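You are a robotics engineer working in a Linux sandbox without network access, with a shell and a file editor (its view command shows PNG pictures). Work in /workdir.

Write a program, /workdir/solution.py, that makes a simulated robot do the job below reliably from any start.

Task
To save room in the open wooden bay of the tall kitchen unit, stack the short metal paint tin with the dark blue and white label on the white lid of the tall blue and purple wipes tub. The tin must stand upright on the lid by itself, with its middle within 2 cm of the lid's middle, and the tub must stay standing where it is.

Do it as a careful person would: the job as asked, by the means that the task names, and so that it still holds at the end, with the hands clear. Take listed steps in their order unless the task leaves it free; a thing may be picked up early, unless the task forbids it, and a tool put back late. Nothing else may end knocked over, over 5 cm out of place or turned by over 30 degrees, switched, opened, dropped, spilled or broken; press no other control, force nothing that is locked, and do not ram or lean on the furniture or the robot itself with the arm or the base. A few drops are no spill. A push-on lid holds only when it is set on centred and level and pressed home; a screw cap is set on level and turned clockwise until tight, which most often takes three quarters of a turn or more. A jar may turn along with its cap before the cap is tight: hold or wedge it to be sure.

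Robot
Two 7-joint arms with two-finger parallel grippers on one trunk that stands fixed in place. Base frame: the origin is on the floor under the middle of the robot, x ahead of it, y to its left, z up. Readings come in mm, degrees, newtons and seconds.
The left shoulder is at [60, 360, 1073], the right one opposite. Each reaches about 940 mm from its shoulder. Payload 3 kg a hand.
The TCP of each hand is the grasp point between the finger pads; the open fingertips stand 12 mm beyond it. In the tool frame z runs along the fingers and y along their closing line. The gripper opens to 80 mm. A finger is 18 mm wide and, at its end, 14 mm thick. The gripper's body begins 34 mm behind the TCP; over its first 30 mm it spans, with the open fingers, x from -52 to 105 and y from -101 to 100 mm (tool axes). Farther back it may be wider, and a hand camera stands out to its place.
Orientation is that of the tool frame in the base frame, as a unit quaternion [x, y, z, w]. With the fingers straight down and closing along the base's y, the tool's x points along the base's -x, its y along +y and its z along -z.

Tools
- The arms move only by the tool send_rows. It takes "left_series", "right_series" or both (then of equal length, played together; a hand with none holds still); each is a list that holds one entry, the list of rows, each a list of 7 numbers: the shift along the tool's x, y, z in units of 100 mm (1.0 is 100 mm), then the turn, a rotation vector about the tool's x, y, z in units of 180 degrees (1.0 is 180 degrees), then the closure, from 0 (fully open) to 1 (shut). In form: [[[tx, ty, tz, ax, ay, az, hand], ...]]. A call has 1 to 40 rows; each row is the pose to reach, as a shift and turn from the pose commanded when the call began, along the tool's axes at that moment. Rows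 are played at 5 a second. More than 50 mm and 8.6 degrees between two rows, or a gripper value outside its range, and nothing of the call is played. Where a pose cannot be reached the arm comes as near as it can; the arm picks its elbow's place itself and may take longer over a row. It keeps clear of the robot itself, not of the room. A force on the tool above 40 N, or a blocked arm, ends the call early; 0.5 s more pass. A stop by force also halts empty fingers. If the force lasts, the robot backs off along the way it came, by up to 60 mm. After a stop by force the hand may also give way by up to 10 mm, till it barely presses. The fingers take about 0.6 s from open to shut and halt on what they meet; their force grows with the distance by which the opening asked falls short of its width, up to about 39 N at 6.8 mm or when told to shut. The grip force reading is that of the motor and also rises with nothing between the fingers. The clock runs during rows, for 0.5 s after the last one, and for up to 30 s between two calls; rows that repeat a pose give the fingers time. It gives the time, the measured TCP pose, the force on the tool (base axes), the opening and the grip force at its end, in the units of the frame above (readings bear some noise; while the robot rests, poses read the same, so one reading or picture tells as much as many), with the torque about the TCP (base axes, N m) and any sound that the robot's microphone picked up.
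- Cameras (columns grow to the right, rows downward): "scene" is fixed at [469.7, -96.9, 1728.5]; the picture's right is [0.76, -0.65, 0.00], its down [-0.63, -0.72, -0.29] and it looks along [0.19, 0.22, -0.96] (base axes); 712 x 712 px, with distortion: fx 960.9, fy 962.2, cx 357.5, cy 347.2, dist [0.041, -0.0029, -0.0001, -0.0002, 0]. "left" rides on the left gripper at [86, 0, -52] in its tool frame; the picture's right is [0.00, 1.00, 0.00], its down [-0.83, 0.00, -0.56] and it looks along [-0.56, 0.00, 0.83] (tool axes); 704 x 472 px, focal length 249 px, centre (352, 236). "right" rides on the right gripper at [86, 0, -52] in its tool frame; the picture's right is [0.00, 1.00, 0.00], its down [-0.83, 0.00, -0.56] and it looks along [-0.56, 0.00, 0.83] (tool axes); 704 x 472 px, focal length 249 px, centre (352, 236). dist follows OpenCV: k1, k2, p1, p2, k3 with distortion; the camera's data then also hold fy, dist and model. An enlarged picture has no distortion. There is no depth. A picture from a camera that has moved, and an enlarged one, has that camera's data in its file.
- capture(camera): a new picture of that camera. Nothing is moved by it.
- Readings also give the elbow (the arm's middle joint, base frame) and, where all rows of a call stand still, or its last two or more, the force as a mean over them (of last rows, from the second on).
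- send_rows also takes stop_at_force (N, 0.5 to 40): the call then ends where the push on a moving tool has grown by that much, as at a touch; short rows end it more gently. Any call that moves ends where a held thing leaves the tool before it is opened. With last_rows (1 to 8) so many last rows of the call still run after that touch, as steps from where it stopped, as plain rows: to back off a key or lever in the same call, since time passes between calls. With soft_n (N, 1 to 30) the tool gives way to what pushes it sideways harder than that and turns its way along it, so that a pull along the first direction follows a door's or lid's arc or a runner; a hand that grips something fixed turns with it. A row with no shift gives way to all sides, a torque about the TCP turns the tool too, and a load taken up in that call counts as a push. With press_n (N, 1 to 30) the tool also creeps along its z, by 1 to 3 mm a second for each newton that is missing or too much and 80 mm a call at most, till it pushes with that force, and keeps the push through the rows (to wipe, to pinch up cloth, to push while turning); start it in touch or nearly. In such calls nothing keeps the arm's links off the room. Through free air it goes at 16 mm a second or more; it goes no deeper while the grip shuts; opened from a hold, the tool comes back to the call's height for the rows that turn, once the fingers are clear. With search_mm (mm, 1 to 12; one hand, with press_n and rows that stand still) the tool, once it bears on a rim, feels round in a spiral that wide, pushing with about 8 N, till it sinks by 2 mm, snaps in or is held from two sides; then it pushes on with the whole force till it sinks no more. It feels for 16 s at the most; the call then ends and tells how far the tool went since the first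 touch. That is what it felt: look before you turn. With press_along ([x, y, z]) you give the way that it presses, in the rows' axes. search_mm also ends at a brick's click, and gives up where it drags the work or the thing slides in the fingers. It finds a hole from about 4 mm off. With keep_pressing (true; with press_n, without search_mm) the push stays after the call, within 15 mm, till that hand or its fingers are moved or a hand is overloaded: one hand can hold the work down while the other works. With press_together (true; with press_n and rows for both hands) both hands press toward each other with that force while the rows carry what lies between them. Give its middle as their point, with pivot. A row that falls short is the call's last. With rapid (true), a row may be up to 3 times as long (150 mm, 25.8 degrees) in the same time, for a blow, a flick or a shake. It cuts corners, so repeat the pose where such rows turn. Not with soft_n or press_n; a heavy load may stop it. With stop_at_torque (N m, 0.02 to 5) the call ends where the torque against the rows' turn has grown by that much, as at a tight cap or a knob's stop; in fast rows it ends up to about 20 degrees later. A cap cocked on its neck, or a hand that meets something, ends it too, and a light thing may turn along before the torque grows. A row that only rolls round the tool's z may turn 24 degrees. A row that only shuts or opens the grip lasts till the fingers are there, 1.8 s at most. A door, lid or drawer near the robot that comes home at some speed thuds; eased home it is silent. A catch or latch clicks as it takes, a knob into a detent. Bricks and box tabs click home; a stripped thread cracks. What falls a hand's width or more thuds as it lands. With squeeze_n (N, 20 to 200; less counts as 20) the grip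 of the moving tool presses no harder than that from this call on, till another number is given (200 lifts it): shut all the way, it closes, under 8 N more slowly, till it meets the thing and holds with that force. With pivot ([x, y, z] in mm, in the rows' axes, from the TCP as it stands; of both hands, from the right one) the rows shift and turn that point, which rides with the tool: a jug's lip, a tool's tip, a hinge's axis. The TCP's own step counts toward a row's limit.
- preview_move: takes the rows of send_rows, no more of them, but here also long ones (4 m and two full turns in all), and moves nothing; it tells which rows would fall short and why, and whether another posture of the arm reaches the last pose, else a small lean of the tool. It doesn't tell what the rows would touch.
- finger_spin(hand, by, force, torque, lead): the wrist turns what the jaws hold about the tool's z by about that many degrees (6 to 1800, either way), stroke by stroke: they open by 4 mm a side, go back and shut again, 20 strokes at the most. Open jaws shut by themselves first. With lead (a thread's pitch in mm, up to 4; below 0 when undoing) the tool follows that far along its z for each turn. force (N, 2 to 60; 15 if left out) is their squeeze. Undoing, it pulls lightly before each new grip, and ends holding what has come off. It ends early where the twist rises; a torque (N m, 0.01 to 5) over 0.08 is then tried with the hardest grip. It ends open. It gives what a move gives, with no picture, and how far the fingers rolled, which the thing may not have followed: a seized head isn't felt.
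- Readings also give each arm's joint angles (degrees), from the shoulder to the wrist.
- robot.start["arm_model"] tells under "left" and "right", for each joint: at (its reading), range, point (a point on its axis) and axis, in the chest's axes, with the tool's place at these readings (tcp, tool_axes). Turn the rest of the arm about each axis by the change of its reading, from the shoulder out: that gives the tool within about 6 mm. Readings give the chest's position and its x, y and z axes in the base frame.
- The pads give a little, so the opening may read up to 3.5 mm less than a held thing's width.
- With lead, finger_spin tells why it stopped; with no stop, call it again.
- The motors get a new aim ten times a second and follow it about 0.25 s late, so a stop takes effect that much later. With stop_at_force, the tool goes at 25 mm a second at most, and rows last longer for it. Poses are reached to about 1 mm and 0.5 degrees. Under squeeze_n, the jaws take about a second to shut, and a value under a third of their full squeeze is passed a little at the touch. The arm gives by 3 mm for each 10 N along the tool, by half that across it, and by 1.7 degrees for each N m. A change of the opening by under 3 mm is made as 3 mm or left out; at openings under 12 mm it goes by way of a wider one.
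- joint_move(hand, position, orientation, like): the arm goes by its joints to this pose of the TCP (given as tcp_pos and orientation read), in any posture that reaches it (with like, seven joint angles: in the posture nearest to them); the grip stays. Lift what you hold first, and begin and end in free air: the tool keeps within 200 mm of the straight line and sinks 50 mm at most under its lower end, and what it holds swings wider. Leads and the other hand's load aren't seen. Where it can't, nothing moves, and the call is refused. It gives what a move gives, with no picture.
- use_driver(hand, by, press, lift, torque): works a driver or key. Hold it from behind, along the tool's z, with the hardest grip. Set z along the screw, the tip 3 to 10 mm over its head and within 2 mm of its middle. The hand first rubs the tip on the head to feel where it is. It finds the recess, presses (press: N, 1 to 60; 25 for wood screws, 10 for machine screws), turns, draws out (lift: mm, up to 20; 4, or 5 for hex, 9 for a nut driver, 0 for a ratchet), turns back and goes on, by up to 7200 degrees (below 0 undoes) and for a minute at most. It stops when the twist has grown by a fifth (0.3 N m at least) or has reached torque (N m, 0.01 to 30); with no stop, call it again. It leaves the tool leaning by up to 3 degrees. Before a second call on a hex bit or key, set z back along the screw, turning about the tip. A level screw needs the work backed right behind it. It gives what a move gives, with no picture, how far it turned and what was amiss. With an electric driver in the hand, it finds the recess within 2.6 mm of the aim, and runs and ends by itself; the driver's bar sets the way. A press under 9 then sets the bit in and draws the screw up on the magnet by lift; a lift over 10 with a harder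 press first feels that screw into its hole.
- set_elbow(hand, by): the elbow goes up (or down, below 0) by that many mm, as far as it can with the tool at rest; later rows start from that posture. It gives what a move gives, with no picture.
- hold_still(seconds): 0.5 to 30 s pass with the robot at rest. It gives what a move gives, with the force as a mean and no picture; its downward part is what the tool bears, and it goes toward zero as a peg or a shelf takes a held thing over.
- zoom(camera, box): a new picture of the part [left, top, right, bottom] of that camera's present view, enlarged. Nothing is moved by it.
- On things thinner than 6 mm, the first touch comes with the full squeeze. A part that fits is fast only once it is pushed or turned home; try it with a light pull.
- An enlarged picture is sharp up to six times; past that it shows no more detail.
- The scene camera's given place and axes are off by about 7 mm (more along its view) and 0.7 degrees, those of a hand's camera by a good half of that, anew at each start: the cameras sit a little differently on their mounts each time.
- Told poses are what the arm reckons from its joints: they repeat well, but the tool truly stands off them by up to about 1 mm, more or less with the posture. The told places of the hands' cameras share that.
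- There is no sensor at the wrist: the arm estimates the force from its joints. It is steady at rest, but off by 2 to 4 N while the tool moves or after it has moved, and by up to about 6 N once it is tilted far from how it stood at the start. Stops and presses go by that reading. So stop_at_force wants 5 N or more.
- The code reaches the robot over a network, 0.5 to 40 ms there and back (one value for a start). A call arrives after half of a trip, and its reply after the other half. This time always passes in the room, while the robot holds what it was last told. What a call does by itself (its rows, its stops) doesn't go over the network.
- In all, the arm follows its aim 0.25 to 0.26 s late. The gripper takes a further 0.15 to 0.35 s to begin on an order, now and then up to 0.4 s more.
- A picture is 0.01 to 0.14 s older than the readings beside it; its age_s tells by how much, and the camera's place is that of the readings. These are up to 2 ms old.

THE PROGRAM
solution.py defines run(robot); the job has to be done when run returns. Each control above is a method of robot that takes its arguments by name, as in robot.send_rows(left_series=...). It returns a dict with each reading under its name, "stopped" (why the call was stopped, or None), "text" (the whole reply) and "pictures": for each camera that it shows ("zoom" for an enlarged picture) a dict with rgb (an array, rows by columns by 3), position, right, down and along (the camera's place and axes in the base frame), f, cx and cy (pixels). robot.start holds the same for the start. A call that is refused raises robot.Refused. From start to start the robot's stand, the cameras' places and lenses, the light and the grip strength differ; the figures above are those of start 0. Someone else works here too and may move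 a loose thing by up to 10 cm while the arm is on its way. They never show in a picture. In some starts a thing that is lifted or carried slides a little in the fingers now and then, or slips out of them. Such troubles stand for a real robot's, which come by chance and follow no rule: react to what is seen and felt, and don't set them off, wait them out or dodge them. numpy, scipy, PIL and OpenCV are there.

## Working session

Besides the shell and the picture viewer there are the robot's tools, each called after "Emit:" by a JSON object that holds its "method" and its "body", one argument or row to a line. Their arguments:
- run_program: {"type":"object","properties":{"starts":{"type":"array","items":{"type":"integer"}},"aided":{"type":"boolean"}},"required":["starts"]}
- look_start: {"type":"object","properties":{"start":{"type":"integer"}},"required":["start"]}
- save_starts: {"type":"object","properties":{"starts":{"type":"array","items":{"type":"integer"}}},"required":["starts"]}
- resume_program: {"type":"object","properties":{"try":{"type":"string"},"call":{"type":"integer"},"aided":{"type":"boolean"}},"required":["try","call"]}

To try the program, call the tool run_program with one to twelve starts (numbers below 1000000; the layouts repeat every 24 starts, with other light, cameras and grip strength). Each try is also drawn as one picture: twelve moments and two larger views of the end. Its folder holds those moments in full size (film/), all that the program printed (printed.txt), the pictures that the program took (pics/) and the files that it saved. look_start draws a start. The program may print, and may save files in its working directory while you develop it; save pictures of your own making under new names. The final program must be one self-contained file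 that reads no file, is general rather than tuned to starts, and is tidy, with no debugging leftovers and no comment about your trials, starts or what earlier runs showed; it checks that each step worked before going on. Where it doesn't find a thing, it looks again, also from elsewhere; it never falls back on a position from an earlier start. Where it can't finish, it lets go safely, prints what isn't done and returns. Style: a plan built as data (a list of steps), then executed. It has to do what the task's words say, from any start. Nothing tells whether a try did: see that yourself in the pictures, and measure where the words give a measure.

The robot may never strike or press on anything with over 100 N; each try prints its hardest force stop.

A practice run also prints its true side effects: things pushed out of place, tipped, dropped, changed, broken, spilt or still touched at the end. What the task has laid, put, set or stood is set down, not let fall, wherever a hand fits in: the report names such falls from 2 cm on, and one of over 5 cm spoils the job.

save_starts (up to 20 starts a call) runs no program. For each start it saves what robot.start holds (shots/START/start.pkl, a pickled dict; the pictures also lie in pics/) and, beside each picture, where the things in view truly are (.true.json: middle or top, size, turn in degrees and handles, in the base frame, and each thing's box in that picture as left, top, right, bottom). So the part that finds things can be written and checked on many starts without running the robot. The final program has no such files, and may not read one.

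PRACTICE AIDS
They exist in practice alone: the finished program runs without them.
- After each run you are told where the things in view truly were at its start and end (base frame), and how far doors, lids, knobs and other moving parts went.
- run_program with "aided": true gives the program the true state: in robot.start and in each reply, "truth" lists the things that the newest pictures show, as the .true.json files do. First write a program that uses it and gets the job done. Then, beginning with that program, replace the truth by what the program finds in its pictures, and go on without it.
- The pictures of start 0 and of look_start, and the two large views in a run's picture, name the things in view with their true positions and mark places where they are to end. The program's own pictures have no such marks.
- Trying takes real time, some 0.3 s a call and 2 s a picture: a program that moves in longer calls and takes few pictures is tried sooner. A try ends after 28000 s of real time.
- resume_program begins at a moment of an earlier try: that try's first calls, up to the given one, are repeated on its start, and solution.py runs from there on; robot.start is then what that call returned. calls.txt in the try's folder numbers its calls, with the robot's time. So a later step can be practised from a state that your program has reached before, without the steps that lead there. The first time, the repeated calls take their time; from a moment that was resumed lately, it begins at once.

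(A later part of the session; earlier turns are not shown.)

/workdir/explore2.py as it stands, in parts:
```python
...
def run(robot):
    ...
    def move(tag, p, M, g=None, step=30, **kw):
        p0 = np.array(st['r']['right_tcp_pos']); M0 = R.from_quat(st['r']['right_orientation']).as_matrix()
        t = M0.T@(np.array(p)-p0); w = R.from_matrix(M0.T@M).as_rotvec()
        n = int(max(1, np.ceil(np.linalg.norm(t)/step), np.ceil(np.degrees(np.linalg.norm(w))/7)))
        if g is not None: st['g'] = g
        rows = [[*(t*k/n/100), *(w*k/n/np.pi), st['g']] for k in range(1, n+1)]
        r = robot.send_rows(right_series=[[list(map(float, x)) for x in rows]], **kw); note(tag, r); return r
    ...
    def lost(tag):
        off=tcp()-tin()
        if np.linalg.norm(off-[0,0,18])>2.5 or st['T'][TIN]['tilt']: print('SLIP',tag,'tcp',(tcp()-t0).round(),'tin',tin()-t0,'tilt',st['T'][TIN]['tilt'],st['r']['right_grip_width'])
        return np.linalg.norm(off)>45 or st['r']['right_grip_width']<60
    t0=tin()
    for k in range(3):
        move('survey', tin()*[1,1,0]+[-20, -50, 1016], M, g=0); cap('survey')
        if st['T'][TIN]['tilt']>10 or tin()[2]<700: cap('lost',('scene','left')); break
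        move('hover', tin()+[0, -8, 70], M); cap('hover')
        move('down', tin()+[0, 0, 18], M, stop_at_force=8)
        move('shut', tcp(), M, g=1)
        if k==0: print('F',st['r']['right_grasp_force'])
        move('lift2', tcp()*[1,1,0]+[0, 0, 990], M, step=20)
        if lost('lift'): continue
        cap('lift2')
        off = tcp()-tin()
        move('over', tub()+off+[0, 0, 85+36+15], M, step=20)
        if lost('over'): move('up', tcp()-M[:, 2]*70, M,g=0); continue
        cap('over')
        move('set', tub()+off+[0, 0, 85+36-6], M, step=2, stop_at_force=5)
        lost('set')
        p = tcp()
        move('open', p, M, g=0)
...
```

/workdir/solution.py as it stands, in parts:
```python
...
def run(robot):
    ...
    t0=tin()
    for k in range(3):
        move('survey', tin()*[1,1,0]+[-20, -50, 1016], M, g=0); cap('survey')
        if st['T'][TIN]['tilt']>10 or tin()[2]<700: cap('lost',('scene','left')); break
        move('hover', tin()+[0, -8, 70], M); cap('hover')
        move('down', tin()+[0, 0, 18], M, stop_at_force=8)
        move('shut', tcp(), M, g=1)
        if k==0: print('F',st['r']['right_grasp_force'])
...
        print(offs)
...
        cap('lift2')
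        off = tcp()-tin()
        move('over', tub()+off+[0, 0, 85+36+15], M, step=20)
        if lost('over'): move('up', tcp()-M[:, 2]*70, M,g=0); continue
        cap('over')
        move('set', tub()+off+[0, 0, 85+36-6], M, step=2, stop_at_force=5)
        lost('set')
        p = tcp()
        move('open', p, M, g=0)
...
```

```bash
cd /workdir
python3 - <<'E'
s=open('explore2.py').read()
s=s.replace("""        move('lift2', tcp()*[1,1,0]+[0, 0, 990], M, step=20)
        if lost('lift'): continue
""","""        p0=tcp(); gone=False; offs=[]
        for z in np.linspace(p0[2],990,13)[1:]:
            move('lift2', p0*[1,1,0]+[0, 0, z], M, step=20)
            offs.append(round((tcp()-tin())[2]))
            if offs[-1]>45 or st['r']['right_grip_width']<60: gone=True; break
        print(offs)
        if gone: lost('lift'); continue
""")
open('solution.py','w').write(s)
E
cat > unwrap.py <<'E'
import pickle,numpy as np,cv2
def proj(p,X):
    d=X-p['position']; z=d@p['along']
    return np.stack([p['cx']+p['f']*(d@p['right'])/z,p['cy']+p['f']*(d@p['down'])/z],-1)
log=dict(pickle.load(open('runs/003_start0/log.pkl','rb')))
out=[]
for tag,cam,c,r,H in (('lift2_right','right',[709.3,-25,938.3],34.5,72),('hover_right','right',[710,-25,750],34.5,72),('survey_right','right',[720,80,750],42.5,170),('over_right','right',[720,80,750],42.5,170)):
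    p=log[tag]['pictures'][cam]
    a,h=np.meshgrid(np.radians(np.linspace(-160,-20,300)),np.linspace(H+10,-10,(H+20)*(6 if H<100 else 3)))
    X=np.stack([c[0]+r*np.cos(a),c[1]+r*np.sin(a),c[2]+h],-1)
    uv=proj(p,X).astype('f4'); im=cv2.remap(p['rgb'][:,:,::-1],uv[...,0],uv[...,1],cv2.INTER_CUBIC)
    im=(255*(im/255.)**.7).astype('u1')
    for z in range(0,H+1,10):
        y=int(np.argmin(abs(h[:,0]-z))); cv2.line(im,(0,y),(12,y),(0,255,0)); cv2.putText(im,str(z),(14,y+4),0,.4,(0,255,0))
    out.append(np.pad(im,((0,570-len(im)),(0,0),(0,0))))
    g=np.median(im[:,100:200].astype(float),1); d=np.linalg.norm(np.gradient(g,axis=0),axis=1)
    print(tag,[(round(h[i,0],1),round(d[i])) for i in range(1,len(d)-1) if d[i]>6 and d[i]==d[max(0,i-4):i+5].max()])
cv2.imwrite('dbg/a.png',np.hstack(out))
E
python3 unwrap.py | sed 's/np.float64//g'
```

```text
lift2_right [((74.8), 85), ((73.3), 41), ((71.1), 18), ((70.3), 26), ((65.6), 52), ((60.3), 25), ((58.3), 17), ((57.3), 27), ((54.8), 27), ((48.3), 73), ((45.1), 19), ((42.6), 11), ((41.6), 25), ((40.3), 24), ((39.1), 11), ((37.3), 24), ((32.6), 34), ((31.2), 17), ((29.9), 22), ((29.1), 17), ((27.4), 21), ((25.4), 17), ((19.7), 67), ((6.2), 31), ((1.4), 14), ((-9.5), 14)]
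hover_right [((78.2), 7), ((74.2), 13), ((65.8), 19), ((60.8), 19), ((58.5), 6), ((57.5), 15), ((55.1), 17), ((48.4), 18), ((44.3), 7), ((41.4), 6), ((37.6), 7), ((20.1), 9), ((6.2), 13), ((0.9), 7)]
survey_right [((171.0), 25), ((138.6), 21), ((38.8), 7), ((30.4), 6)]
over_right [((136.9), 24), ((39.1), 7), ((6.0), 23), ((-1.0), 9), ((-4.3), 17)]
```

View /workdir/dbg/a.png

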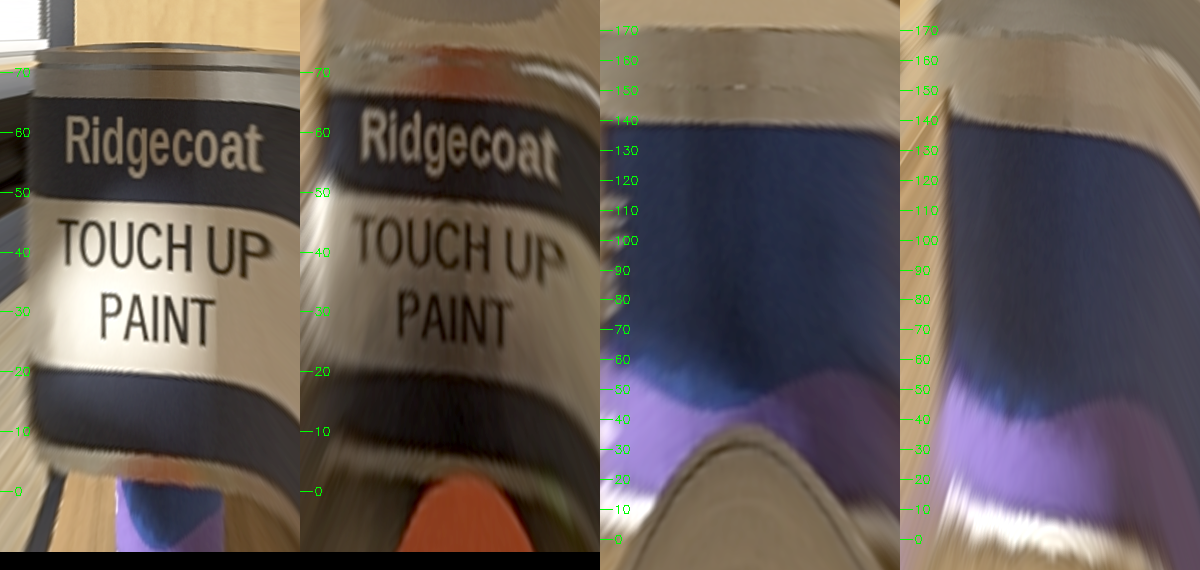

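Emit:
{"method": "run_program", "body": {
  "starts": [15,31,14],
  "aided": true
}}

```text
start 15: the program ran to its end; ended at 35 s after 35 calls; force stops 0; side effects: none; picture: runs/007_start15/film.png
truly, at the start (base frame, mm): touch up paint tin middle [660.0, -25.0, 786.0], turned 0.0 degrees; wipes tub middle [670.0, 80.0, 835.0], turned -110.0 degrees; tape roll middle [670.0, -150.0, 766.0], turned 0.0 degrees; edging coil middle [700.0, -310.0, 760.0], turned 0.0 degrees; mitre glue pot middle [830.0, -200.0, 792.0], turned 0.0 degrees
truly, at the end (base frame, mm): touch up paint tin middle [670.0, 81.0, 956.0], turned 0.0 degrees; wipes tub middle [670.0, 80.0, 835.0], turned -110.0 degrees; tape roll middle [670.0, -150.0, 766.0], turned 0.0 degrees; mitre glue pot middle [830.0, -200.0, 792.0], turned 0.0 degrees
truly, parts that move: oven base door turns from 0 (shut) to 105 (open) degrees: 0 at the start, 0 to 0 on the way, 0 at the end
F 32.0
[17, 17, 16, 79]
SLIP lift tcp [ 0. -1. 81.] tin [ 0. 17.  2.] tilt 0 70.2
[19, 19, 18, 19, 18, 19, 19, 19, 19, 18, 19, 19]

start 31: the program ran to its end; ended at 36 s after 36 calls; force stops 0; side effects: none; picture: runs/007_start31/film.png
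truly, at the start (base frame, mm): touch up paint tin middle [660.0, -75.0, 786.0], turned 0.0 degrees; wipes tub middle [670.0, 30.0, 835.0], turned -110.0 degrees; edging coil middle [700.0, -360.0, 760.0], turned 0.0 degrees; tape roll middle [670.0, -200.0, 766.0], turned 0.0 degrees
truly, at the end (base frame, mm): touch up paint tin middle [671.0, 30.0, 956.0], turned -1.0 degrees; wipes tub middle [670.0, 30.0, 835.0], turned -110.0 degrees; tape roll middle [670.0, -200.0, 766.0], turned 0.0 degrees; mitre glue pot middle [830.0, -250.0, 792.0], turned 0.0 degrees
truly, parts that move: oven base door turns from 0 (shut) to 105 (open) degrees: 0 at the start, 0 to 0 on the way, 0 at the end
F 35.0
[18, 18, 18, 18, 96]
SLIP lift tcp [-0.  0. 96.] tin [4. 5. 0.] tilt 0 60.0
[18, 18, 17, 18, 18, 18, 18, 17, 18, 17, 17, 17]
SLIP over tcp [ 10. 104. 203.] tin [ 10. 105. 186.] tilt 1 70.1

start 14: the program ran to its end; ended at 36 s after 33 calls; force stops 0; side effects: none; picture: runs/007_start14/film.png
truly, at the start (base frame, mm): touch up paint tin middle [660.0, -25.0, 786.0], turned 0.0 degrees; wipes tub middle [670.0, 80.0, 835.0], turned -110.0 degrees; tape roll middle [670.0, -150.0, 766.0], turned 0.0 degrees
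truly, at the end (base frame, mm): touch up paint tin middle [670.0, 80.0, 956.0], turned 2.0 degrees; wipes tub middle [670.0, 80.0, 835.0], turned -110.0 degrees; tape roll middle [670.0, -150.0, 766.0], turned 0.0 degrees; mitre glue pot middle [830.0, -200.0, 792.0], turned 0.0 degrees
truly, parts that move: oven base door turns from 0 (shut) to 105 (open) degrees: 0 at the start, 0 to 0 on the way, 0 at the end
F 41.1
[17, 51]
SLIP lift tcp [-0. -1. 51.] tin [-1.  2.  0.] tilt 0 58.9
[19, 19, 18, 19, 19, 19, 19, 19, 19, 19, 19, 18]
```

```bash
cd /workdir
cat > fing.py <<'E'
import pickle,numpy as np,cv2
from scipy.ndimage import map_coordinates
from scipy.optimize import minimize
np.set_printoptions(precision=2,suppress=True,linewidth=150)
AX=np.array([[0,1,0],[-.8267,0,-.5627],[-.5627,0,.8267]]); C=np.array([86.6,0,-52.3])
def back(u,v,x):
    r=np.array([(150+u/2.5-.3-352)/249.2,(295+v/2.5-.3-236)/249.2,1])@AX
    return C+r*(x-C[0])/r[0]
L=dict(a=back(172,54,9),b=back(123,150,9),c=back(195,150,9),d=back(168,215,-9),e=back(222,215,-9),f=back(138,52,9),g=back(82,150,9),h=back(240,55,9))
Rr=dict(a=back(825,54,9),b=back(876,150,9),c=back(803,150,9),d=back(832,216,-9),e=back(776,216,-9),f=back(862,54,9),g=back(918,152,9),h=back(760,54,9))
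P={k:(L[k]*[1,-1,1]+Rr[k])/2 for k in L}
E=['ab','bc','bd','de','fg','fh']
def probes(P):
    A=[];B=[]
    for s in (1,-1):
        for e in E:
            p,q=P[e[0]]*[1,s,1],P[e[1]]*[1,s,1]
            for t in np.linspace(.12,.88,7): A.append(p+t*(q-p)); B.append(q)
    return np.array(A),np.array(B)
def proj(X,c):
    d=(X[None]-c[:,None])@AX.T
    return d[...,:2]/d[...,2:]*249.2+[352,236]
def score(im,c,w,AB):
    a,b=proj(AB[0],c),proj(AB[1],c); t=b-a; n=t[...,::-1]*[1,-1]/np.linalg.norm(t,axis=-1,keepdims=True)
    s=lambda uv: cv2.remap(im,uv.astype('f4'),None,cv2.INTER_LINEAR)
    d=np.linalg.norm(s(a+w*n)-s(a-w*n),axis=-1)
    return (d/(d+.5)).mean(1)
def cal(im,AB):
    c=C
    for step,n,w in ((.8,12,2),(.3,4,1),(.1,4,1)):
        g=c+np.stack(np.meshgrid(*[np.arange(-n,n+1)*step]*3),-1).reshape(-1,3)
        s=score(im,g,w,AB); c=g[s.argmax()]
    return c,s.max()
ims=[cv2.GaussianBlur(np.log(pickle.load(open(f'shots/{s}/start.pkl','rb'))['pictures']['right']['rgb'].astype('f4')+8),(0,0),.7) for s in range(40)]
for it in range(3):
    AB=probes(P); res=[cal(im,AB) for im in ims]; cs=np.array([r[0] for r in res]); m=cs.mean(0)-C
    print(m,cs.std(0),np.mean([r[1] for r in res]),np.min([r[1] for r in res]))
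    m[1]=0; cs-=m; P={k:v-m for k,v in P.items()}
    for k in P:
        best=None
        for dy in (-.4,-.2,0,.2,.4):
            for dz in (-.4,-.2,0,.2,.4):
                if (k in 'ceh' and dy) or (k in 'ag' and dz): continue
                Q=dict(P); Q[k]=P[k]+[0,dy,dz]; ab=probes(Q)
                s=np.mean([score(im,c[None],1,ab)[0] for im,c in zip(ims,cs)])
                if best is None or s>best[0]: best=(s,Q)
        P=best[1]
print(P); print(abs(cs-C).max(0))
out=[]
for s in np.argsort([r[1] for r in res])[:3]:
    im=cv2.resize((np.exp(ims[s])-8).clip(0,255).astype('u1')[285:410,150:560,::-1],None,fx=2.5,fy=2.5)
    for u,v in proj(probes(P)[0],cs[s][None])[0]: cv2.circle(im,(int((u-149.5)*2.5),int((v-284.5)*2.5)),1,(0,255,0),-1)
    out.append(im)
cv2.imwrite('dbg/a.png',np.vstack(out))
E
python3 fing.py
```

```text
[-0.55  0.65 -0.72] [3.17 2.33 3.76] 0.6196025 0.5633439
[-0.09  0.68  0.04] [3.18 2.32 3.76] 0.63970965 0.5875751
[ 0.    0.69 -0.01] [3.17 2.32 3.76] 0.63961947 0.587131
{'a': array([ 9.64, 49.45,  8.8 ]), 'b': array([ 9.64, 48.83, -6.08]), 'c': array([ 9.64, 39.59, -6.68]), 'd': array([-8.36, 48.43, -6.04]), 'e': array([-8.36, 40.74, -6.04]), 'f': array([ 9.64, 54.47,  9.18]), 'g': array([ 9.64, 54.36, -6.42]), 'h': array([ 9.64, 39.03,  8.71])}
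[7.2  5.1  8.01]
```

View /workdir/dbg/a.png

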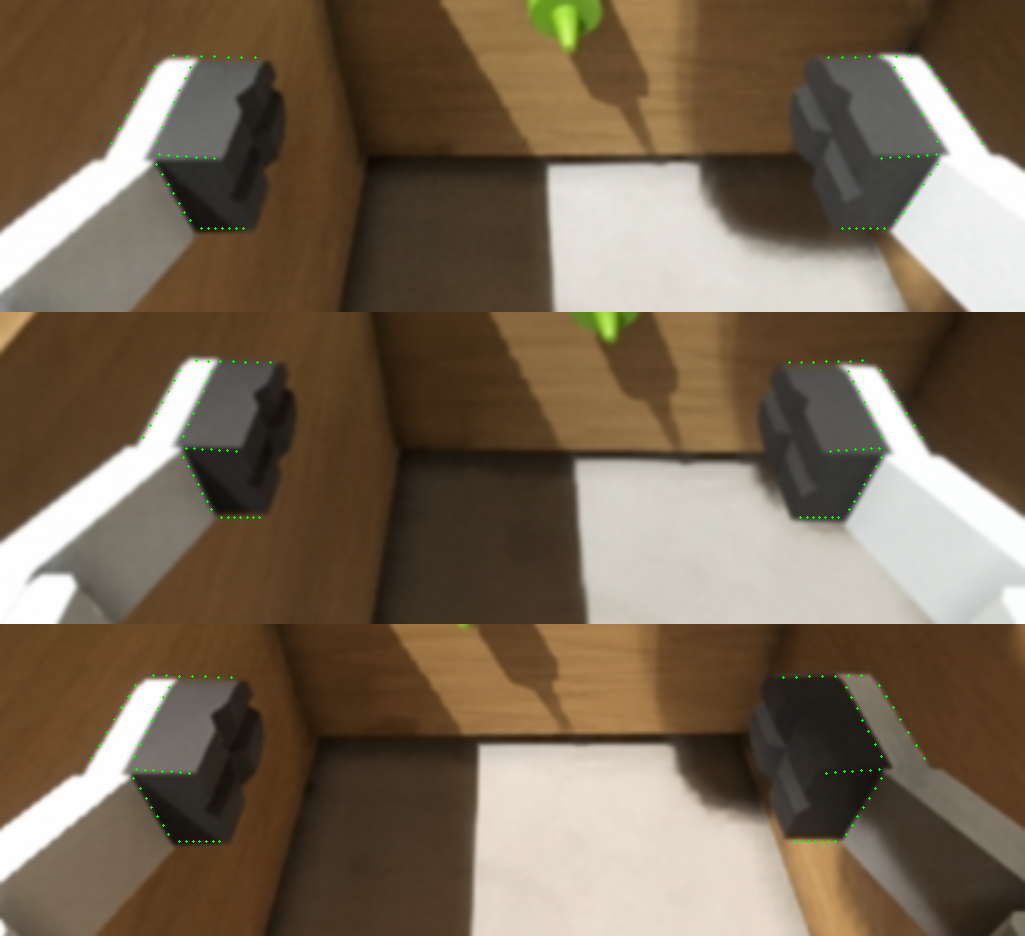

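```bash
cd /workdir
cat > vis.py <<'E'
from collections import namedtuple

import cv2
import numpy as np
from scipy.spatial.transform import Rotation

UP = np.array([0.0, 0.0, 1.0])

# The two things, in mm. Heights are measured from the foot.
TIN_RADIUS, TIN_HEIGHT = 35.0, 72.0
TIN_LABEL_RADIUS = 34.2
TIN_DARK_BANDS = ((5.0, 18.5), (47.0, 64.0))
TUB_RADIUS, TUB_HEIGHT = 44.0, 170.0
TUB_LABEL_RADIUS = 42.5
TUB_LABEL = (8.0, 138.0)

# Edges of one fully open fingertip in the tool frame; the other is its mirror image.
PAD_EDGES = np.array([
    [(9.6, 49.4, 8.8), (9.6, 48.8, -6.1)], [(9.6, 48.8, -6.3), (9.6, 39.6, -6.5)],
    [(9.6, 48.8, -6.1), (-8.4, 48.4, -6.0)], [(-8.4, 48.4, -6.0), (-8.4, 40.7, -6.0)],
    [(9.6, 54.5, 9.2), (9.6, 54.4, -6.4)], [(9.6, 54.5, 9.1), (9.6, 39.0, 8.8)]])

Cylinder = namedtuple("Cylinder", "middle axis score")


def unit(v):
    return v / np.maximum(np.linalg.norm(v, axis=-1, keepdims=True), 1e-9)


def grid(*axes):
    return np.stack(np.meshgrid(*axes, indexing="ij"), -1).reshape(-1, len(axes))


def soft(contrast, half):
    """Squash a contrast into -1..1, so that no single strong edge rules a fit."""
    return contrast / (np.abs(contrast) + half)


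def maximise(score, start, spread, widths, count=250):
    """Cross-entropy search for the best score(candidates, width), with ever finer widths."""
    random = np.random.default_rng(0)
    mean, cover = np.array(start, float), np.diag(np.square(spread, dtype=float))
    for width in np.repeat(widths, 3):
        tries = random.multivariate_normal(mean, cover, count)
        best = tries[np.argsort(score(tries, width))[-count // 10:]]
        cover = 0.25 * cover + (best - mean).T @ (best - mean) / len(best)
        mean = best.mean(0)
    return mean, float(score(mean[None], widths[-1])[0])


class View:
    """A picture together with the place of its camera."""

    def __init__(self, picture):
        self.rgb = np.asarray(picture["rgb"])
        self.tones = cv2.GaussianBlur(np.log(self.rgb.astype(np.float32) + 8), (0, 0), 0.7)
        self.position = np.array(picture["position"], float)
        self.axes = np.array([picture["right"], picture["down"], picture["along"]], float)
        self.focal = picture["f"]
        self.centre = np.array([picture["cx"], picture["cy"]])

    def pixels(self, seen):
        """Pixels of points that are given in the camera's axes."""
        return self.centre + self.focal * seen[..., :2] / np.maximum(seen[..., 2:], 1.0)

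    def at_pixels(self, pixels):
        """Logarithmic colours for an N x K array of pixels; NaN outside the picture."""
        return cv2.remap(self.tones, pixels.astype(np.float32), None, cv2.INTER_LINEAR,
                         borderValue=(np.nan,) * 3)

    def at(self, points):
        return self.at_pixels(self.pixels((points - self.position) @ self.axes.T))

    def ray(self, pixel):
        return unit(np.append((pixel - self.centre) / self.focal, 1.0) @ self.axes)


def fit_mount(shots):
    """Place and roll of the hand camera on the tool, from the open fingertips in its pictures."""
    edges = np.concatenate([PAD_EDGES, PAD_EDGES * (1, -1, 1)])
    share = np.linspace(0.12, 0.88, 7)[:, None, None]
    points = (edges[:, 0] + share * (edges[:, 1] - edges[:, 0])).reshape(-1, 3)
    ends = np.tile(edges[:, 1], (len(share), 1))

    def score(mounts, width):
        rolls = Rotation.from_euler("z", mounts[:, 3:], degrees=True).as_matrix()
        total = 0.0
        for view, tool in shots:
            axes = (rolls @ view.axes @ tool).transpose(0, 2, 1)
            here, end = (view.pixels((p - mounts[:, None, :3]) @ axes) for p in (points, ends))
            across = width * unit(end - here)[..., ::-1] * (1, -1)
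            step = np.nan_to_num(view.at_pixels(here + across) - view.at_pixels(here - across))
            total += soft(np.linalg.norm(step, axis=-1), 0.5).mean(1)
        return total / len(shots)

    span = np.arange(-12.0, 12.1)
    mounts = grid(span, span, span, [0.0]) + (86.0, 0.0, -52.0, 0.0)
    return maximise(score, mounts[score(mounts, 2.5).argmax()], (1, 1, 1, 0.5), (2, 1, 1))


class Probe:
    """Reads a view at places on a batch of cylinders.

    A place is (turn, radius, height): turn is 0 facing the camera and +-1 on the outline.
    """

    def __init__(self, view, feet, axes, radius, width):
        self.view, self.feet, self.axes = view, feet[:, None], axes[:, None]
        sight = view.position - self.feet
        level = sight - self.axes * np.sum(sight * self.axes, -1, keepdims=True)
        self.front = unit(level)
        self.side = np.cross(self.axes, self.front)
        self.arc = np.arccos(radius / np.maximum(np.linalg.norm(level, axis=-1), radius))
        self.gap = np.maximum(width, np.linalg.norm(sight, axis=-1) / view.focal)

    def at(self, turn, radius, height):
        angle = self.arc * turn
        return self.view.at(self.feet + self.axes * (height + 0 * angle)[..., None]
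                            + self.front * (radius * np.cos(angle))[..., None]
                            + self.side * (radius * np.sin(angle))[..., None])

    def upward(self, turn, radius, height):
        """Change of colour from just under a ring to just over it."""
        return np.nan_to_num(self.at(turn, radius, height + 1.3 * self.gap)
                             - self.at(turn, radius, height - 1.3 * self.gap))

    def outward(self, turn, radius, height):
        """Change of colour from just inside the outline to just outside it."""
        return np.nan_to_num(self.at(turn, radius + self.gap, height)
                             - self.at(turn, radius - self.gap, height))


def tin_evidence(view, middles, axes, width):
    """How well a view shows the tin's two dark bands, its outline and its rim at these poses."""
    probe = Probe(view, middles - axes * TIN_HEIGHT / 2, axes, TIN_LABEL_RADIUS, width)
    turn, height = grid(np.linspace(-0.8, 0.8, 9), np.ravel(TIN_DARK_BANDS)).T
    lighter = probe.upward(turn, TIN_LABEL_RADIUS, height).mean(-1) * np.tile((-1, 1), len(turn) // 2)
    rings = soft(lighter, 0.3).reshape(len(middles), -1, 4).mean(1)
    turn, height = grid((-1, 1), (8, 12, 16, 50, 54, 58, 62)).T
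    sides = soft(np.abs(probe.outward(turn, TIN_LABEL_RADIUS, height)).max(-1), 0.3)
    sides = sides.reshape(len(middles), 2, -1).mean(2)
    turn = np.outer((-1, 1), np.linspace(1.0, 2.1, 6)).ravel()
    rim = soft(np.abs(probe.outward(turn, TIN_RADIUS, TIN_HEIGHT)).max(-1), 0.3).mean(1)
    return 0.4 * rings.mean(1) + 0.15 * rings.min(1) + 0.15 * (sides.mean(1) + sides.min(1) + rim)


def blueness(tones):
    return tones[..., 2] - (tones[..., 0] + tones[..., 1]) / 2


def tub_evidence(view, middles, axes, width):
    """How well a view shows the edges of the tub's blue and purple label at these poses."""
    probe = Probe(view, middles - axes * TUB_HEIGHT / 2, axes, TUB_LABEL_RADIUS, width)
    turn = np.linspace(-0.85, 0.85, 11)
    lower = blueness(probe.upward(turn, TUB_LABEL_RADIUS, TUB_LABEL[0]))
    upper = -blueness(probe.upward(turn, TUB_LABEL_RADIUS, TUB_LABEL[1]))
    height = np.linspace(TUB_LABEL[0] + 6, TUB_LABEL[1] - 6, 11)
    sides = [-blueness(probe.outward(np.full(11, turn), TUB_LABEL_RADIUS, height)) for turn in (-1, 1)]
    return soft(np.hstack([lower, upper, *sides]), 0.3).mean(1)


def upright(evidence, views):
    """Score function for the middles of a thing that stands upright in all the views."""
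    def score(middles, width):
        axes = np.broadcast_to(UP, middles.shape)
        return np.mean([evidence(view, middles, axes, width) for view in views], 0)
    return score


def peaks(candidates, scores, count, apart):
    """The best few candidates that lie apart from each other."""
    found = []
    for _ in range(count):
        found.append(candidates[scores.argmax()])
        scores = np.where(np.linalg.norm(candidates - found[-1], axis=1) < apart, -np.inf, scores)
    return found


def fit_upright(evidence, views, seeds, spread=6.0):
    score = upright(evidence, views)
    fits = [maximise(score, seed, [spread] * 3, (4, 2.5, 1.5, 0.8)) for seed in seeds]
    middle, quality = max(fits, key=lambda fit: fit[1])
    return Cylinder(middle, UP, quality)


def find_tub(views):
    """Try the tub's model along the sight lines of the largest blue patches."""
    view, score, seeds = views[-1], upright(tub_evidence, views), []
    blue = cv2.GaussianBlur(blueness(view.tones), (0, 0), 2)
    for share in (0.45, 0.7):
        _, _, stats, centres = cv2.connectedComponentsWithStats(np.uint8(blue >= share * blue.max()))
        for patch in 1 + np.argsort(-stats[1:, cv2.CC_STAT_AREA])[:3]:
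            beside = np.arange(-24.0, 25.0, 8.0)
            steps = grid(np.geomspace(110, 1500, 60), beside, beside)
            middles = view.position + steps @ [view.ray(centres[patch]), *view.axes[:2]]
            seeds.append(middles[score(middles, 7).argmax()])
    seeds = np.array(seeds)
    return fit_upright(tub_evidence, views, peaks(seeds, score(seeds, 7), 2, 20), 8.0)


def find_standing_tin(views, around, reach):
    """Search the level of this middle for the upright tin."""
    span = np.arange(-reach, reach + 1, 6.0)
    middles = around + grid(span, span, [0.0])
    return fit_upright(tin_evidence, views, peaks(middles, upright(tin_evidence, views)(middles, 4), 3, 20), 4.0)


def fit_tilted_tin(views, middle, axis, spread=5.0):
    """Refine both the place and the lean of the tin."""
    across = np.linalg.svd(axis[None])[2][1:]

    def axes(poses):
        return unit(axis + np.radians(poses[..., 3:]) @ across)

    def score(poses, width):
        return np.mean([tin_evidence(view, poses[:, :3], axes(poses), width) for view in views], 0)

    pose, quality = maximise(score, [*middle, 0, 0], [spread] * 5, (4, 3, 2, 1.3, 0.8, 0.8), 400)
    return Cylinder(pose[:3], axes(pose), quality)
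E
cat > tvis.py <<'E'
import pickle,glob,time,sys,os
from vis import *
np.set_printoptions(precision=2,suppress=True,linewidth=150)
def truth(r,n):
    T=r['truth']; T=T['things'] if isinstance(T,dict) else T
    for t in T:
        if n in t['name']: return np.array(t['centre'])
tool=lambda r: Rotation.from_quat(r['right_orientation']).as_matrix()
def hv(r,m):
    v=View(r['pictures']['right']); v.position=r['right_tcp_pos']+tool(r)@m[:3]
    v.axes=Rotation.from_euler('z',m[3],degrees=True).as_matrix()@v.axes; return v
if __name__=='__main__':
  res={}; D=[]
  def add(k,d,c,t,t0):
    if t is not None: res.setdefault(k,[]).append([*(c.middle-t),*np.degrees(c.axis[:2]),c.score,time.process_time()-t0])
    if t is not None and np.linalg.norm(c.middle-t)>15: print('BAD',d,k,c,t)
  for d in sorted(glob.glob('runs/00[3-6]*')):
    log=[(t,r) for t,r in pickle.load(open(d+'/log.pkl','rb')) if 'right' in r.get('pictures',{})]
    t0=time.process_time()
    m,s=fit_mount([(View(r['pictures']['right']),tool(r)) for t,r in log[:2]]); res.setdefault('mount',[]).append([*m,s,time.process_time()-t0])
    for t,r in log:
        v=hv(r,m); tin,tub=truth(r,'paint tin'),truth(r,'tub'); t0=time.process_time()
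        D.append((d,t,{**r,'pictures':{'right':r['pictures']['right']}},m,tin,tub))
        if t in('start','survey_right','over_right','up_right'): add('tub '+t,d,find_tub([v]),tub,t0)
        t0=time.process_time()
        if t in('survey_right','hover_right','up_right'): add('tin '+t,d,find_standing_tin([v],tin+[21,33,2],200),tin,t0)
        if t in('lift2_right','over_right') and tin[2]>900: add('tin '+t,d,fit_tilted_tin([v],tin+[1,3,4],UP),tin,t0)
  pickle.dump(D,open('dbg/D.pkl','wb'))
  for k,a in res.items():
    a=np.array(a); print(k,len(a)); print('  med',np.median(a,0),'sd',a.std(0)); print('  min',a.min(0),'max',a.max(0))
E
time python3 tvis.py
```

```text
Traceback (most recent call last):
  File "/workdir/tvis.py", line 20, in <module>
    m,s=fit_mount([(View(r['pictures']['right']),tool(r)) for t,r in log[:2]]); res.setdefault('mount',[]).append([*m,s,time.process_time()-t0])
                                                 ~~~~^^^
  File "/workdir/tvis.py", line 8, in <lambda>
    tool=lambda r: Rotation.from_quat(r['right_orientation']).as_matrix()
                                      ~^^^^^^^^^^^^^^^^^^^^^
KeyError: 'right_orientation'

real	0m0.613s
user	0m0.515s
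sys	0m0.144s
```

```bash
cd /workdir; python3 - <<'E'
s=open('tvis.py').read()
s=s.replace("""    log=[(t,r) for t,r in pickle.load(open(d+'/log.pkl','rb')) if 'right' in r.get('pictures',{})]
""","""    log=[]; q={}
    for t,r in pickle.load(open(d+'/log.pkl','rb')):
        q={**q,**r}
        if 'right' in r.get('pictures',{}): log.append((t,q))
""")
open('tvis.py','w').write(s)
E
time python3 tvis.py | cut -c1-200 | tail -50
```

```text
BAD runs/006_start25 tub start Cylinder(middle=array([671.31,  40.9 , 818.94]), axis=array([0., 0., 1.]), score=0.5224103331565857) [670.  30. 835.]
BAD runs/006_start25 tub over_right Cylinder(middle=array([670.32,  26.89, 783.94]), axis=array([0., 0., 1.]), score=0.359279066324234) [670.  30. 835.]
BAD runs/006_start25 tub up_right Cylinder(middle=array([670.38,  26.58, 791.86]), axis=array([0., 0., 1.]), score=0.349131315946579) [670.  30. 835.]
BAD runs/006_start26 tub over_right Cylinder(middle=array([670.76,  78.83, 813.21]), axis=array([0., 0., 1.]), score=0.35411199927330017) [670.  80. 835.]
BAD runs/006_start27 tub start Cylinder(middle=array([727.58,  88.48, 822.54]), axis=array([0., 0., 1.]), score=0.5598859786987305) [720.  80. 835.]
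BAD runs/006_start28 tub start Cylinder(middle=array([674.25,  39.99, 821.86]), axis=array([0., 0., 1.]), score=0.521450936794281) [670.  30. 835.]
BAD runs/006_start28 tub over_right Cylinder(middle=array([669.82,  28.58, 777.24]), axis=array([0., 0., 1.]), score=0.34044110774993896) [670.  30. 835.]
BAD runs/006_start28 tub up_right Cylinder(middle=array([669.89,  29.53, 772.36]), axis=array([0., 0., 1.]), score=0.34008514881134033) [670.  30. 835.]
BAD runs/006_start29 tub start Cylinder(middle=array([676.77,  92.36, 824.66]), axis=array([0., 0., 1.]), score=0.5841248631477356) [670.  80. 835.]
BAD runs/006_start29 tin survey_right Cylinder(middle=array([659.76, -33.2 , 763.6 ]), axis=array([0., 0., 1.]), score=0.27586993396468945) [660. -25. 786.]
BAD runs/006_start29 tub over_right Cylinder(middle=array([670.06,  80.09, 792.3 ]), axis=array([0., 0., 1.]), score=0.3333088159561157) [670.  80. 835.]
BAD runs/006_start29 tub up_right Cylinder(middle=array([670.29,  80.57, 781.87]), axis=array([0., 0., 1.]), score=0.33805862069129944) [670.  80. 835.]
BAD runs/006_start30 tub start Cylinder(middle=array([729.63,  90.95, 818.57]), axis=array([0., 0., 1.]), score=0.5423349142074585) [720.  80. 835.]
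BAD runs/006_start31 tub start Cylinder(middle=array([675.67,  40.58, 820.12]), axis=array([0., 0., 1.]), score=0.5421242117881775) [670.  30. 835.]
BAD runs/006_start31 tub over_right Cylinder(middle=array([669.95,  30.12, 780.41]), axis=array([0., 0., 1.]), score=0.35091865062713623) [670.  30. 835.]
BAD runs/006_start31 tub up_right Cylinder(middle=array([670.93,  32.1 , 771.06]), axis=array([0., 0., 1.]), score=0.35413920879364014) [670.  30. 835.]
BAD runs/006_start32 tub start Cylinder(middle=array([673.35,  94.46, 822.46]), axis=array([0., 0., 1.]), score=0.569320797920227) [670.  80. 835.]
BAD runs/006_start32 tub over_right Cylinder(middle=array([670.92,  80.84, 761.23]), axis=array([0., 0., 1.]), score=0.314571738243103) [670.  80. 835.]
BAD runs/006_start32 tub up_right Cylinder(middle=array([669.88,  80.96, 779.64]), axis=array([0., 0., 1.]), score=0.3486257493495941) [670.  80. 835.]
BAD runs/006_start33 tub start Cylinder(middle=array([724.65,  91.29, 825.41]), axis=array([0., 0., 1.]), score=0.5825710892677307) [720.  80. 835.]
mount 37
  med [ 87.23   0.56 -51.44   0.03   0.62   0.47] sd [3.36 2.35 4.08 0.18 0.02 0.04]
  min [ 79.37  -4.82 -59.44  -0.45   0.58   0.42] max [ 92.98   4.78 -44.17   0.31   0.65   0.61]
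tub start 37
  med [  4.36   9.99 -12.28   0.     0.     0.55   0.12] sd [3.79 4.57 4.56 0.   0.   0.02 0.02]
  min [ -6.59  -4.44 -18.17   0.     0.     0.51   0.11] max [13.17 15.62  3.57  0.    0.    0.59  0.17]
tub survey_right 45
  med [ 1.97  5.15 -5.91  0.    0.    0.49  0.12] sd [0.87 2.13 1.72 0.   0.   0.02 0.02]
  min [-0.07 -1.97 -8.73  0.    0.    0.46  0.11] max [ 4.16  9.53 -1.11  0.    0.    0.53  0.17]
tin survey_right 45
  med [-0.2  -1.91  1.26  0.    0.    0.51  0.2 ] sd [23.88 73.01  6.22  0.    0.    0.1   0.01]
  min [-73.4   -8.2  -23.56   0.     0.     0.27   0.19] max [  1.8  212.7    4.16   0.     0.     0.57   0.22]
tin hover_right 45
  med [ 0.05 -1.98  1.02  0.    0.    0.61  0.2 ] sd [0.38 0.61 0.62 0.   0.   0.02 0.01]
  min [-0.81 -3.47  0.13  0.    0.    0.55  0.19] max [ 1.05 -1.03  2.87  0.    0.    0.65  0.22]
tin lift2_right 33
  med [-0.1  -2.86  1.51  0.06 -0.52  0.65  0.11] sd [0.42 0.89 1.18 0.38 0.89 0.02 0.  ]
  min [-0.79 -4.35 -1.33 -0.86 -2.02  0.61  0.1 ] max [ 1.13 -0.69  3.93  1.32  1.65  0.69  0.12]
tub over_right 33
  med [ 0.32 -0.57 -8.12  0.    0.    0.37  0.12] sd [ 0.64  1.02 27.08  0.    0.    0.08  0.02]
  min [ -1.07  -3.12 -74.44   0.     0.     0.31   0.11] max [1.96 1.75 1.74 0.   0.   0.53 0.2 ]
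tin over_right 33
  med [ 0.05 -2.08  1.18 -0.14 -0.53  0.64  0.11] sd [0.42 0.79 0.96 0.29 0.69 0.02 0.  ]
  min [-0.77 -3.79 -0.21 -0.66 -1.92  0.59  0.1 ] max [ 0.85 -1.09  3.28  0.56  0.92  0.69  0.12]
tub up_right 33
  med [  0.29  -0.32 -41.49   0.     0.     0.35   0.12] sd [ 0.65  1.6  27.41  0.    0.    0.07  0.01]
  min [ -0.97  -4.15 -68.75   0.     0.     0.33   0.11] max [2.   2.6  4.62 0.   0.   0.51 0.17]
tin up_right 33
  med [ 0.02 -1.94  0.61  0.    0.    0.6   0.2 ] sd [0.63 0.69 0.48 0.   0.   0.02 0.01]
  min [-1.15 -3.5  -0.42  0.    0.    0.54  0.19] max [ 1.5  -0.2   1.5   0.    0.    0.63  0.22]
real	1m10.018s
user	1m7.107s
sys	0m4.116s
```

```bash
cd /workdir; cat > tune.py <<'E'
import pickle,vis
from tvis import *
from scipy.optimize import minimize
D=pickle.load(open('dbg/D.pkl','rb'))
tinV=[(hv(r,m),tool(r),tin) for d,t,r,m,tin,tub in D if t in('survey_right','hover_right','near_right','up_right','over_right','away_right')][::2]
tubV=[(hv(r,m),tool(r),tub) for d,t,r,m,tin,tub in D if t in('survey_right','hover_right','up_right','over_right')][::2]
for v,M,t in tinV+tubV: v.p0=v.position.copy()
def f(x,w):
    vis.TIN_LABEL_RADIUS=x[0]; vis.TIN_DARK_BANDS=((x[1],x[2]),(x[3],x[4])); vis.TUB_LABEL_RADIUS=x[5]; vis.TUB_LABEL=(x[6],x[7])
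    for v,M,t in tinV+tubV: v.position=v.p0+M@[x[8],0,x[9]]
    return -np.mean([tin_evidence(v,t[None],UP[None],w)[0] for v,M,t in tinV])-np.mean([tub_evidence(v,t[None],UP[None],w)[0] for v,M,t in tubV])
x=np.array([34.2,5,18.5,47,64,42,8,138,0,0])
for w in (2,1.2,.8):
    r=minimize(f,x,args=(w,),method='Powell',options=dict(xtol=.02,ftol=1e-4,maxfev=700),bounds=None); x=r.x; print(x,r.fun)
E
time python3 tune.py
```

```text
[ 34.39   7.15  19.68  48.53  66.53  42.01  15.52 138.25  -1.88  -0.37] -1.1577231866896436
[ 34.53   7.64  20.35  48.89  65.98  41.97  15.91 138.45  -1.95  -0.35] -1.0289535621163495
[ 34.55   7.64  20.42  48.93  65.99  41.97  15.9  138.45  -1.95  -0.35] -0.9623698666084148
real	1m26.084s
user	1m24.909s
sys	0m1.086s
```

```bash
cd /workdir; python3 - <<'E'
s=open('vis.py').read()
s=s.replace("TIN_LABEL_RADIUS = 34.2","TIN_LABEL_RADIUS = 34.5").replace("((5.0, 18.5), (47.0, 64.0))","((7.6, 20.4), (48.9, 66.0))").replace("TUB_LABEL_RADIUS = 42.5","TUB_LABEL_RADIUS = 42.0").replace("(8.0, 138.0)","(16.0, 138.4)")
a=s.index("PAD_EDGES = "); b=s.index("Cylinder = ")
s=s[:a]+"""PAD_EDGES = np.array([
    [(7.7, 49.4, 8.4), (7.7, 48.8, -6.5)], [(7.7, 48.8, -6.7), (7.7, 39.6, -6.9)],
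    [(7.7, 48.8, -6.5), (-10.3, 48.4, -6.4)], [(-10.3, 48.4, -6.4), (-10.3, 40.7, -6.4)],
    [(7.7, 54.5, 8.8), (7.7, 54.4, -6.8)], [(7.7, 54.5, 8.7), (7.7, 39.0, 8.4)]])

"""+s[b:]
s=s.replace("(8, 12, 16, 50, 54, 58, 62)","(10, 14, 18, 51, 55, 59, 63)")
s=s.replace("span = np.arange(-reach, reach + 1, 6.0)","span = np.arange(-reach, reach + 1, 4.0)").replace("(middles, 4), 3, 20), 4.0)","(middles, 3), 4, 12), 3.0)")
s=s.replace("(4, 2.5, 1.5, 0.8))","(0.6 * spread, 2, 1.3, 0.8))")
open('vis.py','w').write(s)
s=open('tvis.py').read()
s=s.replace("if t in('start','survey_right','over_right','up_right'): add('tub '+t,d,find_tub([v]),tub,t0)","if t in('start','survey_right'): add('tub '+t,d,find_tub([v]),tub,t0)\n        if t in('over_right','up_right','hover_right','lift2_right'): add('tub '+t,d,fit_upright(tub_evidence,[v],[tub+[2,2,2]],3.),tub,t0)")
s=s.replace("print('BAD',d,k,c,t)","print('BAD',d,k,c.middle-t,round(c.score,2))")
open('tvis.py','w').write(s)
E
python3 tvis.py | cut -c1-200 | tail -45
```

```text
BAD runs/003_start0 tub lift2_right [ -0.25   4.5  -23.6 ] 0.25
BAD runs/004_start1 tub lift2_right [  3.17  -0.03 -15.49] 0.21
BAD runs/004_start11 tub lift2_right [  0.     5.01 -25.12] 0.25
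BAD runs/004_start2 tub lift2_right [  0.38   2.19 -23.55] 0.24
BAD runs/005_start10 tub lift2_right [ -0.29   3.26 -22.54] 0.23
BAD runs/005_start13 tub lift2_right [  3.33  13.18 -36.46] 0.19
BAD runs/005_start17 tub lift2_right [ -0.99   5.22 -22.27] 0.27
BAD runs/006_start25 tub lift2_right [  1.59   0.39 -23.98] 0.19
BAD runs/006_start26 tub lift2_right [ -0.32   0.96 -17.59] 0.17
mount 37
  med [ 85.34   0.56 -51.84   0.02   0.62   0.55] sd [3.36 2.35 4.08 0.18 0.02 0.03]
  min [ 77.48  -4.82 -59.82  -0.45   0.58   0.46] max [ 91.06   4.76 -44.57   0.31   0.65   0.59]
tub start 37
  med [ 0.68  0.27 -2.44  0.    0.    0.58  0.13] sd [2.36 2.54 2.68 0.   0.   0.02 0.02]
  min [-4.84 -5.6  -9.    0.    0.    0.53  0.12] max [6.89 4.65 1.8  0.   0.   0.61 0.19]
tub survey_right 45
  med [ 1.1   2.08 -1.92  0.    0.    0.51  0.13] sd [0.94 1.74 1.29 0.   0.   0.01 0.02]
  min [-1.55 -1.82 -4.61  0.    0.    0.47  0.12] max [3.13 5.64 0.55 0.   0.   0.53 0.19]
tin survey_right 45
  med [-0.01 -1.09  2.66  0.    0.    0.51  0.36] sd [0.7  1.23 1.22 0.   0.   0.03 0.01]
  min [-1.63 -4.48 -2.11  0.    0.    0.43  0.34] max [1.84 0.93 5.27 0.   0.   0.57 0.42]
tub hover_right 45
  med [0.5  0.78 0.84 0.   0.   0.47 0.03] sd [0.55 1.36 1.36 0.   0.   0.02 0.  ]
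  min [-0.58 -2.6  -3.07  0.    0.    0.4   0.03] max [2.48 3.48 3.24 0.   0.   0.5  0.04]
tin hover_right 45
  med [ 0.01 -0.48  1.15  0.    0.    0.62  0.36] sd [0.41 0.86 0.91 0.   0.   0.02 0.01]
  min [-0.79 -2.45 -1.03  0.    0.    0.56  0.34] max [1.3  0.61 2.76 0.   0.   0.66 0.39]
tub lift2_right 36
  med [ 0.44 -0.73 -4.75  0.    0.    0.22  0.03] sd [ 1.09  4.06 10.52  0.    0.    0.09  0.  ]
  min [ -1.27  -6.91 -36.46   0.     0.     0.14   0.03] max [ 3.33 13.18  7.63  0.    0.    0.59  0.04]
tin lift2_right 33
  med [-0.1  -0.96  0.62 -0.06 -0.23  0.67  0.12] sd [0.4  0.63 0.7  0.34 0.55 0.01 0.  ]
  min [-0.7  -2.14 -0.76 -0.7  -1.23  0.64  0.11] max [1.09 0.43 1.86 1.01 1.05 0.7  0.12]
tub over_right 33
  med [ 0.4  -0.04  0.63  0.    0.    0.51  0.03] sd [0.56 1.06 1.47 0.   0.   0.01 0.  ]
  min [-0.79 -2.4  -2.32  0.    0.    0.49  0.03] max [1.77 1.94 4.42 0.   0.   0.55 0.04]
tin over_right 33
  med [-0.   -0.83  0.65 -0.12 -0.09  0.68  0.12] sd [0.41 0.38 0.64 0.38 0.53 0.01 0.  ]
  min [-0.72 -1.39 -0.29 -0.94 -1.32  0.65  0.11] max [0.8  0.19 1.91 0.44 0.69 0.7  0.12]
tub up_right 33
  med [ 0.35 -0.15 -0.58  0.    0.    0.5   0.03] sd [0.59 1.36 1.74 0.   0.   0.02 0.  ]
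  min [-0.56 -3.45 -3.59  0.    0.    0.47  0.03] max [2.06 2.11 4.61 0.   0.   0.54 0.05]
tin up_right 33
  med [ 0.09  0.01 -0.64  0.    0.    0.61  0.36] sd [0.61 0.75 0.72 0.   0.   0.02 0.01]
  min [-1.02 -1.89 -1.85  0.    0.    0.55  0.35] max [1.58 1.11 0.74 0.   0.   0.65 0.39]
```

```bash
cd /workdir
cat > solution.py <<'E'
import numpy as np
from scipy.spatial.transform import Rotation as R
def orient(az, lean):
    a, l = np.radians([az, lean])
    d = np.array([np.cos(a), np.sin(a), 0]); up = np.array([0, 0, 1.])
    z = -(up*np.cos(l) + d*np.sin(l)); x = d*np.cos(l) - up*np.sin(l)
    return np.column_stack([x, np.cross(z, x), z])
def run(robot):
    r=robot.start; f=open('log.txt','w')
    p0=np.array(r['right_tcp_pos']); M0=R.from_quat(r['right_orientation']).as_matrix()
    def pv(*poses):
        rows=[[*map(float,M0.T@(np.array(p)-p0)/100),*map(float,R.from_matrix(M0.T@M).as_rotvec()/np.pi),0.] for p,M in poses]
        try: return robot.preview_move(right_series=[rows])
        except robot.Refused as e: return {'text':'REFUSED '+str(e)}
    S=([690,-75,1016],orient(-90,18))
    for p in ([710,-25,804],[810,-25,804],[900,-25,804]):
        x=pv(S,(p,orient(-90,18))); x.pop('truth',None); print(p,x,file=f)
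    for p,az,l in (([780,-25,804],-90,18),([810,-25,804],-135,24),([760,80,990],-90,18),([790,80,990],-90,28)):
        print(p,az,l,pv(S,(p,orient(az,l)))['text'][:150],file=f)
    for az in (-90,-110,-130): print('down',az,pv(S,([600,-120,1020],orient(az,40)),([600,-120,1020],orient(az,75)),([720,80,985],orient(az,75)))['text'][:150],file=f)
    for az in (90,70,50):
        print('up',az,pv(S,*[([600,-120,1020],orient(-90+(az+90)*k,18-93*k)) for k in np.linspace(.1,1,10)],([720,80,985],orient(az,-75)))['text'][:250],file=f)
        print('up2',az,pv(S,*[([600,-120,1020],orient(-90+(az-270)*k,18-93*k**3)) for k in np.linspace(.1,1,10)],([720,80,985],orient(az,-75)))['text'][:250],file=f)
    f.close()
E
```

```text
(no output)
```

Emit:
{"method": "run_program", "body": {
  "starts": [0],
  "aided": true
}}

```text
start 0: the program ran to its end; ended at 0 s after 16 calls; force stops 0; side effects: none; picture: runs/008_start0/film.png
truly, at the start (base frame, mm): touch up paint tin middle [710.0, -25.0, 786.0], turned 0.0 degrees; wipes tub middle [720.0, 80.0, 835.0], turned -110.0 degrees; tape roll middle [720.0, -150.0, 766.0], turned 0.0 degrees; edging coil middle [750.0, -310.0, 760.0], turned 0.0 degrees
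truly, at the end (base frame, mm): touch up paint tin middle [710.0, -25.0, 786.0], turned 0.0 degrees; wipes tub middle [720.0, 80.0, 835.0], turned -110.0 degrees; tape roll middle [720.0, -150.0, 766.0], turned 0.0 degrees; edging coil middle [750.0, -310.0, 760.0], turned 0.0 degrees
```

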